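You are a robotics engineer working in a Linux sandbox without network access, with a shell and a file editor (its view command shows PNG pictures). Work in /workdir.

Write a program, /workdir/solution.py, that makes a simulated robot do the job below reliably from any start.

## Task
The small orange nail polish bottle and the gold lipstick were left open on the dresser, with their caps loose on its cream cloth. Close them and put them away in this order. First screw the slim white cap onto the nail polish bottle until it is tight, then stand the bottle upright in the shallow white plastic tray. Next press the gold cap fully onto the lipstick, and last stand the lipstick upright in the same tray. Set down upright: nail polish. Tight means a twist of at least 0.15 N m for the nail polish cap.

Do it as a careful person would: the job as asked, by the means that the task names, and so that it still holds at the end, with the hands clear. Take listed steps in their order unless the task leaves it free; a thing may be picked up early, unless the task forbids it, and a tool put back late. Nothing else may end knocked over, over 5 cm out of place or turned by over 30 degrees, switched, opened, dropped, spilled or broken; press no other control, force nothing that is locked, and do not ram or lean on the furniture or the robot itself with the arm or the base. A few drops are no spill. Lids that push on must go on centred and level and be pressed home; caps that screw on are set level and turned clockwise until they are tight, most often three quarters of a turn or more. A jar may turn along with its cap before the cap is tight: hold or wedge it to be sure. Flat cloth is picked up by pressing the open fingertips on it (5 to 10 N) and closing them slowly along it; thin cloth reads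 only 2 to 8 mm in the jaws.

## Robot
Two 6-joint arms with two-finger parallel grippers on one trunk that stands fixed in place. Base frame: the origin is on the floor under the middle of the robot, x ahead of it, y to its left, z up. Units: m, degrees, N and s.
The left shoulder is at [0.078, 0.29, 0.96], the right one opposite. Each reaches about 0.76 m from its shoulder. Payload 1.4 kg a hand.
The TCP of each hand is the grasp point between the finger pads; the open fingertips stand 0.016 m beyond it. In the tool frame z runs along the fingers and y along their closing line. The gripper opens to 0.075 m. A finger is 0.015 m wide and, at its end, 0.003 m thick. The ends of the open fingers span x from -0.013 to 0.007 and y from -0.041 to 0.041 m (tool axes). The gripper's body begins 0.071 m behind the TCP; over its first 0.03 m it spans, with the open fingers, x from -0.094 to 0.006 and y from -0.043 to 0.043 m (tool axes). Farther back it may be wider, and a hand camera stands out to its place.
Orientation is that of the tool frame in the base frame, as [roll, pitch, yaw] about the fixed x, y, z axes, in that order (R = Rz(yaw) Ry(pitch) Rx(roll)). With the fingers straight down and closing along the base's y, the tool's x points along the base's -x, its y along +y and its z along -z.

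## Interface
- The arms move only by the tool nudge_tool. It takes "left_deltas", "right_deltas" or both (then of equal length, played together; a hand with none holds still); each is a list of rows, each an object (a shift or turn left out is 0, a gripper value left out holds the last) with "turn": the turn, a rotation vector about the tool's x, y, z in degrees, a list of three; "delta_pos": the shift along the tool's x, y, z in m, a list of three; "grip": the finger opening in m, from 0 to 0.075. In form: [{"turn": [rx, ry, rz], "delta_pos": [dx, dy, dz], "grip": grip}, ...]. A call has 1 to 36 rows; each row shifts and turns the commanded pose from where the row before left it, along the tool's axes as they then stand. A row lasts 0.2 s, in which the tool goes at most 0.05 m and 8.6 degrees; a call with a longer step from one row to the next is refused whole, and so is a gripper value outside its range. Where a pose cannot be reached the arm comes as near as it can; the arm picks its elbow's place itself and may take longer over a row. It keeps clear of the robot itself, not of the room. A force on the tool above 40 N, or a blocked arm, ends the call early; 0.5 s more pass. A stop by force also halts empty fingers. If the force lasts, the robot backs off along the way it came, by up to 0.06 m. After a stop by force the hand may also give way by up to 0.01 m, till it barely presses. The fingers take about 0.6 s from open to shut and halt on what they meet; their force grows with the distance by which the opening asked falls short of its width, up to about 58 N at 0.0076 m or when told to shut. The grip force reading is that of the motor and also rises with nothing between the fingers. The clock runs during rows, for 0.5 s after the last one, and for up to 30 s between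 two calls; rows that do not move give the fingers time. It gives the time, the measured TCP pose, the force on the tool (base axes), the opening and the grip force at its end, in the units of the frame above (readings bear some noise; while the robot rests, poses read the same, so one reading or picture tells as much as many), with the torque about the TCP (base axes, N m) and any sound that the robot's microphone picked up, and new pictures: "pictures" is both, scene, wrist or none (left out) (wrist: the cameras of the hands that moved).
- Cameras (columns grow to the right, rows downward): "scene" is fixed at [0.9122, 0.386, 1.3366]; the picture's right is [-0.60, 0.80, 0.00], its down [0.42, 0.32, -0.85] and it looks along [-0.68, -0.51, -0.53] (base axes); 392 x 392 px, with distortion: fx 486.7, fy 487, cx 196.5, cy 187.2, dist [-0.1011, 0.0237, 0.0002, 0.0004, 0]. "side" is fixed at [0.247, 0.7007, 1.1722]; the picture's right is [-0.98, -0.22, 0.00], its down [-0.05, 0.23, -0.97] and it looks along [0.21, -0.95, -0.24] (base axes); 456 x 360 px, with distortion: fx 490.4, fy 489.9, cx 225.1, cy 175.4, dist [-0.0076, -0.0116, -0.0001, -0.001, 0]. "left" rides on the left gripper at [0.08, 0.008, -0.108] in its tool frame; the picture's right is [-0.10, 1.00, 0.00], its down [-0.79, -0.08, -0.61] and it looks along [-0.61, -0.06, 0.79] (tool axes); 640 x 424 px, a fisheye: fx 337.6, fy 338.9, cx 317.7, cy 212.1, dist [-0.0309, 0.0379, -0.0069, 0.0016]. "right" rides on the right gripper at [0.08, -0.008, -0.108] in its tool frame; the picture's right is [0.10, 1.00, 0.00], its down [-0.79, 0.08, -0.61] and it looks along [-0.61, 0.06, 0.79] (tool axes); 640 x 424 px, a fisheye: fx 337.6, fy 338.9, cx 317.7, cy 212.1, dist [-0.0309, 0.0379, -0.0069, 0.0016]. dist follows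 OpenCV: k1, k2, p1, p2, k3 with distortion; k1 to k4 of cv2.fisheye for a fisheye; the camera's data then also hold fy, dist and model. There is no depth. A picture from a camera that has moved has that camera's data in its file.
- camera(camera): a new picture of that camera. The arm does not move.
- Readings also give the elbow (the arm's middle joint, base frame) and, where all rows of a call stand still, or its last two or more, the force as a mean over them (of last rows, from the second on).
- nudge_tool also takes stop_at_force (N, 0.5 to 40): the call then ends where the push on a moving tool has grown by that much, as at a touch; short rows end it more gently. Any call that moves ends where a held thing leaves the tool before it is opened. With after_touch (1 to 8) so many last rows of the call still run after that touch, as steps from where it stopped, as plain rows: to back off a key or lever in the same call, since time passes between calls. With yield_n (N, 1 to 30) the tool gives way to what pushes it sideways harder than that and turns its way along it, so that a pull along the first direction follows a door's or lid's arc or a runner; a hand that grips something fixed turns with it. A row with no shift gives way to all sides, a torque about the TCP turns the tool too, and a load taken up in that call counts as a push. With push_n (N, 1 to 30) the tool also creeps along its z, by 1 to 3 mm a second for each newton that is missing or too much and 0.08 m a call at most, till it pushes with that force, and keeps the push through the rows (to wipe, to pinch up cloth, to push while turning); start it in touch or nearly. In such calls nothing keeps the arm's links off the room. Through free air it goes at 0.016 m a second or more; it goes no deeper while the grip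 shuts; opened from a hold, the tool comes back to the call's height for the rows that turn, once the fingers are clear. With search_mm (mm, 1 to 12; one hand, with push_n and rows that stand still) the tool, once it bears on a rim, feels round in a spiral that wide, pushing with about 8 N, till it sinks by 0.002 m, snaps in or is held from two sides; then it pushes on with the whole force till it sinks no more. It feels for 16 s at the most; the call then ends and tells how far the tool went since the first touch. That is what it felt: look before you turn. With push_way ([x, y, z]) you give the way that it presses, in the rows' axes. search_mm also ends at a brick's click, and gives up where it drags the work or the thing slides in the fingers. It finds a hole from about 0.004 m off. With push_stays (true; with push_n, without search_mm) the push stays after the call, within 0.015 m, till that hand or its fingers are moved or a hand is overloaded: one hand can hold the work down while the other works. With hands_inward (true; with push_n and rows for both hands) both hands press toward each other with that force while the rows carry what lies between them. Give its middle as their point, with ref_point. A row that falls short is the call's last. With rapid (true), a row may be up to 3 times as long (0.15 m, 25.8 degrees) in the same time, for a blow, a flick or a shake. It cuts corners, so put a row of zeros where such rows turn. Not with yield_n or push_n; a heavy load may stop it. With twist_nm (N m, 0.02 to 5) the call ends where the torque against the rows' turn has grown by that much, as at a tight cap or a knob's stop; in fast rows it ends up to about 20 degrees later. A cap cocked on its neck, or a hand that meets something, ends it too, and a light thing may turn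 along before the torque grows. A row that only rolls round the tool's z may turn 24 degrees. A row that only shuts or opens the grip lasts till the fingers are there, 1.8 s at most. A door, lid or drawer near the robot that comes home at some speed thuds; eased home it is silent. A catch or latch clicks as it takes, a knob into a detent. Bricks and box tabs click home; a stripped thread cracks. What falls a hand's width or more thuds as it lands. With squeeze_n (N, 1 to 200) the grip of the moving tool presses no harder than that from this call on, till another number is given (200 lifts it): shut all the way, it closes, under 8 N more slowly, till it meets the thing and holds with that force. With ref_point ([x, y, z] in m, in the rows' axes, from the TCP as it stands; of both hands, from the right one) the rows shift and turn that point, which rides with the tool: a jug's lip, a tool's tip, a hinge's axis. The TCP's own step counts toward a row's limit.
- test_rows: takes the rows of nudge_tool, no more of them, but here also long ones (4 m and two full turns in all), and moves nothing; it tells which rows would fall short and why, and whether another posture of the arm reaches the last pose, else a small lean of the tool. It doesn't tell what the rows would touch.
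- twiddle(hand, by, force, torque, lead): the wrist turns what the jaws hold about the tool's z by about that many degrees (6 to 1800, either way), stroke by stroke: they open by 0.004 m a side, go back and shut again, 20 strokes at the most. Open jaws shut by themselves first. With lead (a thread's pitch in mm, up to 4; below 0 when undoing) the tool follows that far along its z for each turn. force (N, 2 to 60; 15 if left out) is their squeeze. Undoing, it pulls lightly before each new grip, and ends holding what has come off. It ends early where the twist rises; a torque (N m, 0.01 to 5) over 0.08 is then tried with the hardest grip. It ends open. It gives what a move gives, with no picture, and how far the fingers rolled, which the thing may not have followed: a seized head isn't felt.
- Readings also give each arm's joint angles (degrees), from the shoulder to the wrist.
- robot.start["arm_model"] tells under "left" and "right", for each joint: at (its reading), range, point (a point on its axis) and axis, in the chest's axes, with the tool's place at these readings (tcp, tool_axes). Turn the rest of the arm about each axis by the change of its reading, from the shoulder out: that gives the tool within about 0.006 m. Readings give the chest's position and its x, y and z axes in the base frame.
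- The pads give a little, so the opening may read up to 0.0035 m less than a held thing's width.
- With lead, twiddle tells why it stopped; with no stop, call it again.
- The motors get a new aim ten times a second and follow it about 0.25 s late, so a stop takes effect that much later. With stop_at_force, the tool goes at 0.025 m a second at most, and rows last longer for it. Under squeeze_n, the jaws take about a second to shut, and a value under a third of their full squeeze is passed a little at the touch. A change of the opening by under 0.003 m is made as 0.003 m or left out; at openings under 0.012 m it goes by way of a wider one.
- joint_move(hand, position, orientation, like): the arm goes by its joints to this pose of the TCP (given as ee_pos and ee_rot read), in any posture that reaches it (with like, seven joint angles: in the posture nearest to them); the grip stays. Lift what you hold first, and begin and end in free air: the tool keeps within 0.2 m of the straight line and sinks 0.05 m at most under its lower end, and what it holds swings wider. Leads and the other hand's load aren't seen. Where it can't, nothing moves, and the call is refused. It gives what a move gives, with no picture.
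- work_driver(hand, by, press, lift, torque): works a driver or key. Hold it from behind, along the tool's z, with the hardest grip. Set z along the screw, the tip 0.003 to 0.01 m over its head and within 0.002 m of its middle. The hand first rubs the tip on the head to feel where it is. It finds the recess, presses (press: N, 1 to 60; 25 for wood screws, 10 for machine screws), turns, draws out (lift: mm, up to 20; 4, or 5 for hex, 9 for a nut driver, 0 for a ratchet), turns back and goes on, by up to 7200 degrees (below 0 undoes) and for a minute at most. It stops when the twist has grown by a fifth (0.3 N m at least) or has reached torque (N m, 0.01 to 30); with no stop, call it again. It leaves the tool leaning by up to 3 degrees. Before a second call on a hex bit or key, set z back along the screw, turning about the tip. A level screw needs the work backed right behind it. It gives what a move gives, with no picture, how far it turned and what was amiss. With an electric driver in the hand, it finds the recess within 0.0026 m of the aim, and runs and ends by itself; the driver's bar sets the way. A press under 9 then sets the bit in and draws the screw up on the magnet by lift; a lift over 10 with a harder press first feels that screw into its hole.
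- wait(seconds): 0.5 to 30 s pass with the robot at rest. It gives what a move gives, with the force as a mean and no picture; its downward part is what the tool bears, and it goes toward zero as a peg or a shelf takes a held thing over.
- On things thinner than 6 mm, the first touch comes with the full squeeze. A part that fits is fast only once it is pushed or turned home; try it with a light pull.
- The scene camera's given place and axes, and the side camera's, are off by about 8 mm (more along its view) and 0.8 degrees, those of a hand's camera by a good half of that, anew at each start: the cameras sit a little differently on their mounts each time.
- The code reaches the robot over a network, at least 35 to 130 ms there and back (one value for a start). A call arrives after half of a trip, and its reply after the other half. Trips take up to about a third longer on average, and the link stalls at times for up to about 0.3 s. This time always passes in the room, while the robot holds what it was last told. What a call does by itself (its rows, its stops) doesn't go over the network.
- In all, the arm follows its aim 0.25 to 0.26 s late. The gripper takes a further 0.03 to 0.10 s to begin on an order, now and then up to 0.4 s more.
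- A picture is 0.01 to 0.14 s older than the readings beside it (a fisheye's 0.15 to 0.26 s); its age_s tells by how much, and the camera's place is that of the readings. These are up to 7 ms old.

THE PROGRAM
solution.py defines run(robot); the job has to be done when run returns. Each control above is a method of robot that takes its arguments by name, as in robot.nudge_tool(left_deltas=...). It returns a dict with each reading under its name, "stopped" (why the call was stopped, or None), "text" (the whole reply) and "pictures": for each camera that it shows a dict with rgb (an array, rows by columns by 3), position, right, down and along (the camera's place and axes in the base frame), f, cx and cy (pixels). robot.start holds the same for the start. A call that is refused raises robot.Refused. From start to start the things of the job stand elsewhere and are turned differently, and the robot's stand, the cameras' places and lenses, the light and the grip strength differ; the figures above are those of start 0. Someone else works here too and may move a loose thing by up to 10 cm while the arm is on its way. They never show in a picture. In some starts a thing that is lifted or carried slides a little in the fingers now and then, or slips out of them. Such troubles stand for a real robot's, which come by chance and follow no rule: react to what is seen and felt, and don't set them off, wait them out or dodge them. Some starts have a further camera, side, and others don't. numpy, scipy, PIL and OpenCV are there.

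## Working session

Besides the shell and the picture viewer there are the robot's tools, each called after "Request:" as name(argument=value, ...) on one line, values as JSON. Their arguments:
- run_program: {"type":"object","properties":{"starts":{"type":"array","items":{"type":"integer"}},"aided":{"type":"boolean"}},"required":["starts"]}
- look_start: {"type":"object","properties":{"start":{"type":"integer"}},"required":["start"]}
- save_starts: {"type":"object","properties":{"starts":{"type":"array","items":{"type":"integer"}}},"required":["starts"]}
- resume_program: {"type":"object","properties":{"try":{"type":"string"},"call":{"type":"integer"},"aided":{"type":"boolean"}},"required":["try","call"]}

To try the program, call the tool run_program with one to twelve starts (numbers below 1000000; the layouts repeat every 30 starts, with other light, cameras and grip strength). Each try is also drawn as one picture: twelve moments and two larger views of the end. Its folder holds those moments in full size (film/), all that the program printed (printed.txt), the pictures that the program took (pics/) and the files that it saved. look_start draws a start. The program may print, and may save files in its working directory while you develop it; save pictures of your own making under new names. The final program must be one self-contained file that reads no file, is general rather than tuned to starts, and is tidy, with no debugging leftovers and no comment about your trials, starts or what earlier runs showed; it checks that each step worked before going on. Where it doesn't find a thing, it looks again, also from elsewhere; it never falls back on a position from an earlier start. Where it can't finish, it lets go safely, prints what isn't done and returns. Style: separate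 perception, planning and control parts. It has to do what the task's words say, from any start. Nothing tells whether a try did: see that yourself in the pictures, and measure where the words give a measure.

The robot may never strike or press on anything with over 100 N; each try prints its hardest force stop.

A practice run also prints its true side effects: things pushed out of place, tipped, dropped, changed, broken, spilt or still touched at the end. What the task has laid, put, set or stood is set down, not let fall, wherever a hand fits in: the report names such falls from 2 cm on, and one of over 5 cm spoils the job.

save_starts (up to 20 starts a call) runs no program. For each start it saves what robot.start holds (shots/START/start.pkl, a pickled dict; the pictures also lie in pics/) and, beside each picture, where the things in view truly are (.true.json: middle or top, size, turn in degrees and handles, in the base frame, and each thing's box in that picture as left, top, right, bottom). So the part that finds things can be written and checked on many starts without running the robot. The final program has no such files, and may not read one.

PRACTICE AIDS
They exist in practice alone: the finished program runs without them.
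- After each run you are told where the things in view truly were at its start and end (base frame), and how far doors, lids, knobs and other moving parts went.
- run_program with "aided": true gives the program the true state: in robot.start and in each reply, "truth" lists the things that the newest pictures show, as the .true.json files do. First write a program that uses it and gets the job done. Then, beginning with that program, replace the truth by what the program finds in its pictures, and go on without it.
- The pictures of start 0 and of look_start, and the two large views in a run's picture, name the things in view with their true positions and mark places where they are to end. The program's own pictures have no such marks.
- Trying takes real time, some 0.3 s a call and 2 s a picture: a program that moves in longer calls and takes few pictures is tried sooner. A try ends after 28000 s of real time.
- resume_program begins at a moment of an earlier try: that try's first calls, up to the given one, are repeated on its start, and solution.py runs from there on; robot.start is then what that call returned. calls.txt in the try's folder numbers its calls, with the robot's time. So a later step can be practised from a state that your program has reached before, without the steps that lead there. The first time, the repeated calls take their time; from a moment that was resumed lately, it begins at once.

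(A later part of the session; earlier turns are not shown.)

Request:
resume_program(try="012_start0", call=65, aided=true)

```text
start 0: the program ran to its end; ended at 227 s after 103 calls; force stops 0; side effects: nail polish is still touched; picture: runs/013_start0/film.png
truly, at the start (base frame, m): nail polish middle [0.498, 0.042, 0.824], turned 34.0 degrees; pod tray top [0.376, -0.111, 0.806], turned -146.0 degrees; lipstick middle [0.57, -0.04, 0.835], turned -131.0 degrees; pod tray middle [0.376, -0.111, 0.819], turned -146.0 degrees; music box winding key middle [0.403, -0.202, 0.842], turned to -0.0 degrees (shut 0.0, open 360.0); music box swan middle [0.474, -0.236, 0.915], turned to 0.1 degrees (shut 0.0, open 360.0); music box middle [0.476, -0.238, 0.835], turned -117.0 degrees; nail polish cap middle [0.604, 0.122, 0.818], turned -47.0 degrees; lipstick cap middle [0.672, 0.049, 0.824], turned -47.0 degrees; silk flower basket middle [0.598, -0.247, 0.961], turned -47.0 degrees
truly, at the end (base frame, m): nail polish middle [0.359, -0.119, 0.869], turned 42.0 degrees; pod tray top [0.376, -0.111, 0.806], turned -146.0 degrees; lipstick middle [0.57, -0.04, 0.835], turned -131.0 degrees; nail polish cap middle [0.359, -0.121, 0.901], turned 36.0 degrees; pod tray middle [0.376, -0.111, 0.819], turned -146.0 degrees; music box winding key middle [0.403, -0.202, 0.842], turned to 0.0 degrees (shut 0.0, open 360.0); music box swan middle [0.474, -0.236, 0.915], turned to 0.1 degrees (shut 0.0, open 360.0); music box middle [0.476, -0.238, 0.835], turned -117.0 degrees; dresser top right drawer middle [0.554, -0.045, 0.623], slid to 0.0 (shut 0.0, open 0.349); silk flower basket middle [0.598, -0.247, 0.961], turned -47.0 degrees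; lipstick cap middle [0.672, 0.049, 0.824], turned -47.0 degrees; dresser lamp knob middle [0.719, -0.055, 0.82], turned to 0.0 degrees (shut 0.0, open 90.0); lace runner middle [0.742, 0.015, 0.801], turned -47.0 degrees
truly, parts that move: music box winding key turns from 0 (shut) to 360 (open) degrees: -0 at the start, -0 to -0 on the way, 0 at the end; music box swan turns from 0 (shut) to 360 (open) degrees: 0.1 at the start, 0.1 to 0.1 on the way, 0.1 at the end; dresser lamp knob turns from 0 (shut) to 90 (open) degrees: 0 at the start, 0 to 0 on the way, 0 at the end; dresser top right drawer slides from 0 (shut) to 349 (open) mm: 0 at the start, 0 to 0 on the way, 0 at the end
.1, 0.7, -0.5] LT [0.08, 0.05, -0.11] w 0.013 g 20.7 lag -1.8 []
[135] turn 60 rel yaw 7.0 b 42.0 tilt 1 dz 0.031 RT [-0.05, -0.1, 0.19] RF [3.3, 1.0, 0.6] LT [-0.13, 0.0, -0.16] w 0.0126 g 21.1 lag -1.4 []
[137] turn 90 rel yaw 6.0 b 42.0 tilt 1 dz 0.032 RT [-0.06, -0.03, 0.01] RF [0.4, -0.5, -0.1] LT [-0.04, -0.01, 0.01] w 0.0 g 44.6 lag -3.2 ['stopped in row 6 (right hand): the held thing left the tool; the commanded pose is now the measured one']
[139] r back t187.6 p[ 386.7 -117.   909.8] err [12.37 -3.42 -4.68] [-1.33 -1.57  2.88] F[-1.0, 0.2, 0.4] T[-0.04, -0.04, -0.05] w0.0271 g0.6 
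   [140] botn (0.49)[ 373.6 -111.4  868.1] tilt 3.5 d[13.6  5.6  0.1]/1; capw (0.03)[ 372.9 -113.5  902.6] tilt 3.4 d[12.9  4.5  2.6]/1
== checkpoint s3 call 140
[145] closed rel yaw 7.0 b 42.0 tilt 2 dz 0.031 RT [-0.04, 0.02, -0.03] RF [2.6, 1.8, 0.4] LT [0.18, 0.09, -0.08] w 0.0132 g 17.1 lag -3.5 []
[147] turn 30 rel yaw 7.0 b 41.0 tilt 2 dz 0.031 RT [0.01, 0.12, 0.27] RF [3.2, 3.9, 0.1] LT [0.09, 0.03, -0.14] w 0.0136 g 25.9 lag -5.4 []
[149] turn 60 rel yaw 8.0 b 41.0 tilt 2 dz 0.031 RT [0.09, -0.01, 0.34] RF [3.2, 3.8, -0.6] LT [0.02, 0.06, -0.23] w 0.0137 g 26.1 lag -6.1 []
[151] turn 90 rel yaw 8.0 b 41.0 tilt 2 dz 0.031 RT [0.13, 0.09, 0.31] RF [3.4, 3.8, -0.2] LT [0.06, 0.04, -0.28] w 0.0136 g 25.5 lag -6.1 []
[153] r back t207.6 p[ 372.6 -122.1  913.9] err [ 1.47 -6.68 -2.33] [-1.58 -0.19  2.71] F[-3.5, -1.3, -0.1] T[0.02, -0.05, -0.07] w0.0266 g0.5 
   [154] botn (0.49)[ 371.5 -112.6  868.5] tilt 7.5 d[13.5  6.4 -1.5]/2; capw (0.13)[ 367.7 -114.9  901.5] tilt 7.4 d[9.7 5.1 0.5]/2
== checkpoint s4 call 154
[159] closed rel yaw 7.0 b 42.0 tilt 2 dz 0.032 RT [-0.06, 0.09, 0.0] RF [2.8, 1.9, 0.2] LT [0.07, 0.06, -0.08] w 0.0134 g 26.5 lag -3.3 []
[161] turn 30 rel yaw 7.0 b 41.0 tilt 2 dz 0.031 RT [-0.01, -0.02, 0.32] RF [2.7, 3.4, -0.2] LT [0.01, 0.02, -0.3] w 0.0138 g 28.7 lag -6.0 []
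[163] turn 60 rel yaw 7.0 b 41.0 tilt 2 dz 0.031 RT [-0.06, 0.03, 0.36] RF [2.7, 2.2, -0.1] LT [0.13, 0.12, -0.22] w 0.0139 g 29.1 lag -5.9 []
[165] turn 90 rel yaw 8.0 b 41.0 tilt 3 dz 0.031 RT [-0.16, 0.14, 0.34] RF [3.8, 3.1, -0.2] LT [0.09, -0.12, -0.23] w 0.0139 g 28.5 lag -6.1 []
[167] r back t227.0 p[ 366.9 -120.3  912.4] err [ 0.81 -4.66 -1.52] [-1.17 -0.3   2.71] F[0.4, -1.1, 0.9] T[0.04, 0.05, -0.1] w0.0269 g0.0 
   [168] botn (0.43)[ 372.8 -112.8  868.7] tilt 9.1 d[13.8  6.2 -0.3]/3; capw (0.10)[ 368.4 -115.8  901.3] tilt 9.0 d[9.4 5.2 0.3]/3
== checkpoint s5 call 168
```

```bash
cd /workdir && sed -n '1,/checkpoint s3/p' runs/013_start0/printed.txt | sed 's/; lipl.*capg[^;]*;/;/; s/  */ /g' | cut -c1-230
```

```text
 [68] botn (0.88)[506.7 47.5 819.7] tilt 0.0 d[ 8.7 4.5 -4.3]/0; capw (0.13)[506.7 47.4 854.3] tilt 0.1 d[ 8.7 4.4 -3.7]/0
[72] l level t97.0 p[504.4 55. 811.9] err [ 0.46 0.98 -0.07] [ 0.06 -0.03 0.26] F[0.3, 0.0, 0.3] T[-0.02, 0.01, 0.05] w0.0604 g0.2 
[73] l closed t98.7 p[503.6 54.5 811.9] F[1.1, -0.1, 1.5] T[-0.04, -0.02, 0.02] w0.0284 g46.6 
 [74] botn (0.62)[506.9 47.7 820. ] tilt 0.1 d[ 7.9 4.7 -4. ]/0; capw (0.13)[507. 47.6 854.7] tilt 0.2 d[ 8. 4.6 -3.3]/0
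[75] l up t101.3 p[499.9 55.1 863.9] F[1.9, -1.3, -3.1] T[-0.02, -0.08, -0.04] w0.0284 g46.1 
[76] r goto t105.7 p[ 331.1 -150.1 996.2] err [ 1.15 -0.08 1.18] [ 0.36 -0.15 0.24] F[-1.1, 0.3, -2.7] T[-0.01, -0.01, 0.06] w0.075 g0.1 
[79] l air t112.8 p[ 369.3 -110.2 864.1] F[1.2, -1.3, -4.6] T[0.01, 0.03, 0.0] w0.0284 g46.1 
 [80] botn (0.36)[ 372.2 -116.3 869.6] tilt 1.3 d[ 7.2 -0.3 -0.4]/1; capw (0.14)[ 372.3 -117.3 904.2] tilt 1.3 d[ 7.3 -1.3 -0.8]/1
[83] r above t118.2 p[ 373.1 -118. 943.4] err [ 0.75 0.2 -1.18] [ 0.05 -0.05 0.01] F[4.7, 0.5, 0.9] T[0.01, 0.05, 0.04] w0.0274 g0.0 
 [84] botn (0.45)[ 374.1 -113.6 868.9] tilt 1.5 d[ 9.1 2.4 -1.1]/1; capw (0.06)[ 374.3 -114.6 903.5] tilt 1.5 d[ 9.3 1.4 -1.5]/1
[87] r at t123.2 p[ 375.3 -113.9 916.4] err [1. 1.07 0.55] [ 0.09 -0.2 0.41] F[-0.2, -0.5, -1.2] T[0.0, 0.02, -0.02] w0.0274 g0.1 
 [88] botn (0.38)[ 374.5 -113.1 868.6] tilt 1.4 d[ 9.5 2.9 -1.4]/1; capw (0.10)[ 374.7 -114. 903.2] tilt 1.4 d[ 9.7 2. -1.8]/1
== checkpoint ready call 88
[93] closed rel yaw 97.0 b 41.0 tilt 1 dz 0.035 RT [0.03, 0.05, -0.07] RF [0.4, 0.8, 0.6] LT [0.09, 0.09, -0.02] w 0.0145 g 22.9 lag 0.2 []
[95] turn 30 rel yaw 126.0 b 41.0 tilt 1 dz 0.034 RT [-0.01, -0.08, 0.1] RF [4.5, 2.4, 0.0] LT [-0.03, 0.07, -0.04] w 0.0145 g 22.6 lag -0.8 []
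[97] turn 60 rel yaw 156.0 b 41.0 tilt 1 dz 0.033 RT [0.0, 0.02, 0.06] RF [4.1, 1.9, -0.4] LT [0.04, 0.1, -0.02] w 0.0145 g 22.7 lag -0.8 []
[99] turn 90 rel yaw 186.0 b 41.0 tilt 1 dz 0.033 RT [0.04, -0.03, 0.02] RF [3.7, 1.2, -0.9] LT [0.03, 0.06, -0.06] w 0.0145 g 23.5 lag -1.0 []
[101] r back t140.1 p[ 375.3 -114.5 916.6] err [ 0.49 -0.3 0.03] [ 0.16 0.2 -0.33] F[-2.1, -1.7, -1.3] T[0.01, -0.04, -0.04] w0.0265 g0.1 
 [102] botn (0.37)[ 375.1 -112.3 869.8] tilt 2.3 d[10.1 3.7 -2.2]/1; capw (0.10)[ 374.5 -113.6 904.1] tilt 2.3 d[ 9.5 2.4 -0.9]/1
== checkpoint s0 call 102
[107] closed rel yaw 186.0 b 41.0 tilt 1 dz 0.033 RT [-0.04, -0.04, -0.01] RF [-2.0, -0.5, 0.5] LT [0.1, 0.08, -0.05] w 0.0142 g 23.5 lag 0.1 []
[109] turn 30 rel yaw 214.0 b 41.0 tilt 1 dz 0.033 RT [0.01, -0.06, 0.04] RF [4.0, 1.1, 0.2] LT [-0.04, -0.03, -0.08] w 0.0142 g 23.2 lag -1.1 []
[111] turn 60 rel yaw 245.0 b 41.0 tilt 1 dz 0.033 RT [-0.09, 0.09, 0.08] RF [-1.4, 0.7, -1.7] LT [0.21, 0.06, 0.05] w 0.0142 g 23.5 lag -0.7 []
[113] turn 90 rel yaw 275.0 b 41.0 tilt 1 dz 0.032 RT [-0.13, 0.11, 0.09] RF [3.6, 2.5, 0.2] LT [0.13, -0.08, 0.07] w 0.014 g 22.8 lag -1.0 []
[115] r back t157.5 p[ 373.5 -114.6 918. ] err [-0.15 0.06 1.16] [-0.21 -0.23 0.14] F[-0.6, -1.8, -0.1] T[0.01, 0.0, -0.04] w0.027 g0.1 
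 [116] botn (0.42)[ 376.3 -111.6 871.3] tilt 2.4 d[12.3 5.4 -0.7]/1; capw (0.11)[ 375.9 -113.1 905.7] tilt 2.4 d[11.9 3.9 1.7]/1
== checkpoint s1 call 116
[119] closed rel yaw 275.0 b 42.0 tilt 1 dz 0.032 RT [-0.02, -0.07, -0.03] RF [-0.1, 0.1, 0.1] LT [-0.01, 0.02, -0.04] w 0.0138 g 23.8 lag 0.1 []
[121] turn 30 rel yaw 305.0 b 42.0 tilt 1 dz 0.032 RT [0.03, 0.01, 0.03] RF [4.8, 1.7, 0.9] LT [-0.04, -0.04, -0.01] w 0.0138 g 24.3 lag -1.0 []
[123] turn 60 rel yaw 335.0 b 42.0 tilt 1 dz 0.031 RT [0.0, 0.0, -0.01] RF [2.4, 1.4, 0.3] LT [0.11, 0.07, 0.0] w 0.0138 g 23.8 lag -0.9 []
[125] turn 90 rel yaw 359.0 b 42.0 tilt 1 dz 0.031 RT [-0.03, -0.04, 0.24] RF [3.9, 0.5, 0.8] LT [0.01, 0.05, -0.2] w 0.0136 g 22.8 lag -1.8 []
[127] r back t172.2 p[ 375.2 -115.5 918.1] err [ 0.1 -1.42 0.19] [-0.21 0.09 -0.31] F[-2.2, -0.9, -1.2] T[-0.01, -0.02, -0.06] w0.0266 g0.0 
 [128] botn (0.43)[ 376.4 -111.1 871.7] tilt 2.4 d[12.4 5.9 -0.3]/1; capw (0.07)[ 376.1 -112.6 906.1] tilt 2.4 d[13.1 5.4 3.1]/1
== checkpoint s2 call 128
[131] closed rel yaw 358.0 b 42.0 tilt 1 dz 0.031 RT [-0.08, 0.0, -0.02] RF [-1.2, -1.7, -1.0] LT [0.01, 0.02, -0.02] w 0.0137 g 24.9 lag 0.3 []
[133] turn 30 rel yaw 8.0 b 42.0 tilt 1 dz 0.031 RT [-0.05, 0.03, 0.21] RF [4.1, 0.7, -0.5] LT [0.08, 0.05, -0.11] w 0.013 g 20.7 lag -1.8 []
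[135] turn 60 rel yaw 7.0 b 42.0 tilt 1 dz 0.031 RT [-0.05, -0.1, 0.19] RF [3.3, 1.0, 0.6] LT [-0.13, 0.0, -0.16] w 0.0126 g 21.1 lag -1.4 []
[137] turn 90 rel yaw 6.0 b 42.0 tilt 1 dz 0.032 RT [-0.06, -0.03, 0.01] RF [0.4, -0.5, -0.1] LT [-0.04, -0.01, 0.01] w 0.0 g 44.6 lag -3.2 ['stopped in row 6 (right hand): the held thing left the tool; the commanded pose is now t
[139] r back t187.6 p[ 386.7 -117. 909.8] err [12.37 -3.42 -4.68] [-1.33 -1.57 2.88] F[-1.0, 0.2, 0.4] T[-0.04, -0.04, -0.05] w0.0271 g0.6 
 [140] botn (0.49)[ 373.6 -111.4 868.1] tilt 3.5 d[13.6 5.6 0.1]/1; capw (0.03)[ 372.9 -113.5 902.6] tilt 3.4 d[12.9 4.5 2.6]/1
== checkpoint s3 call 140
```

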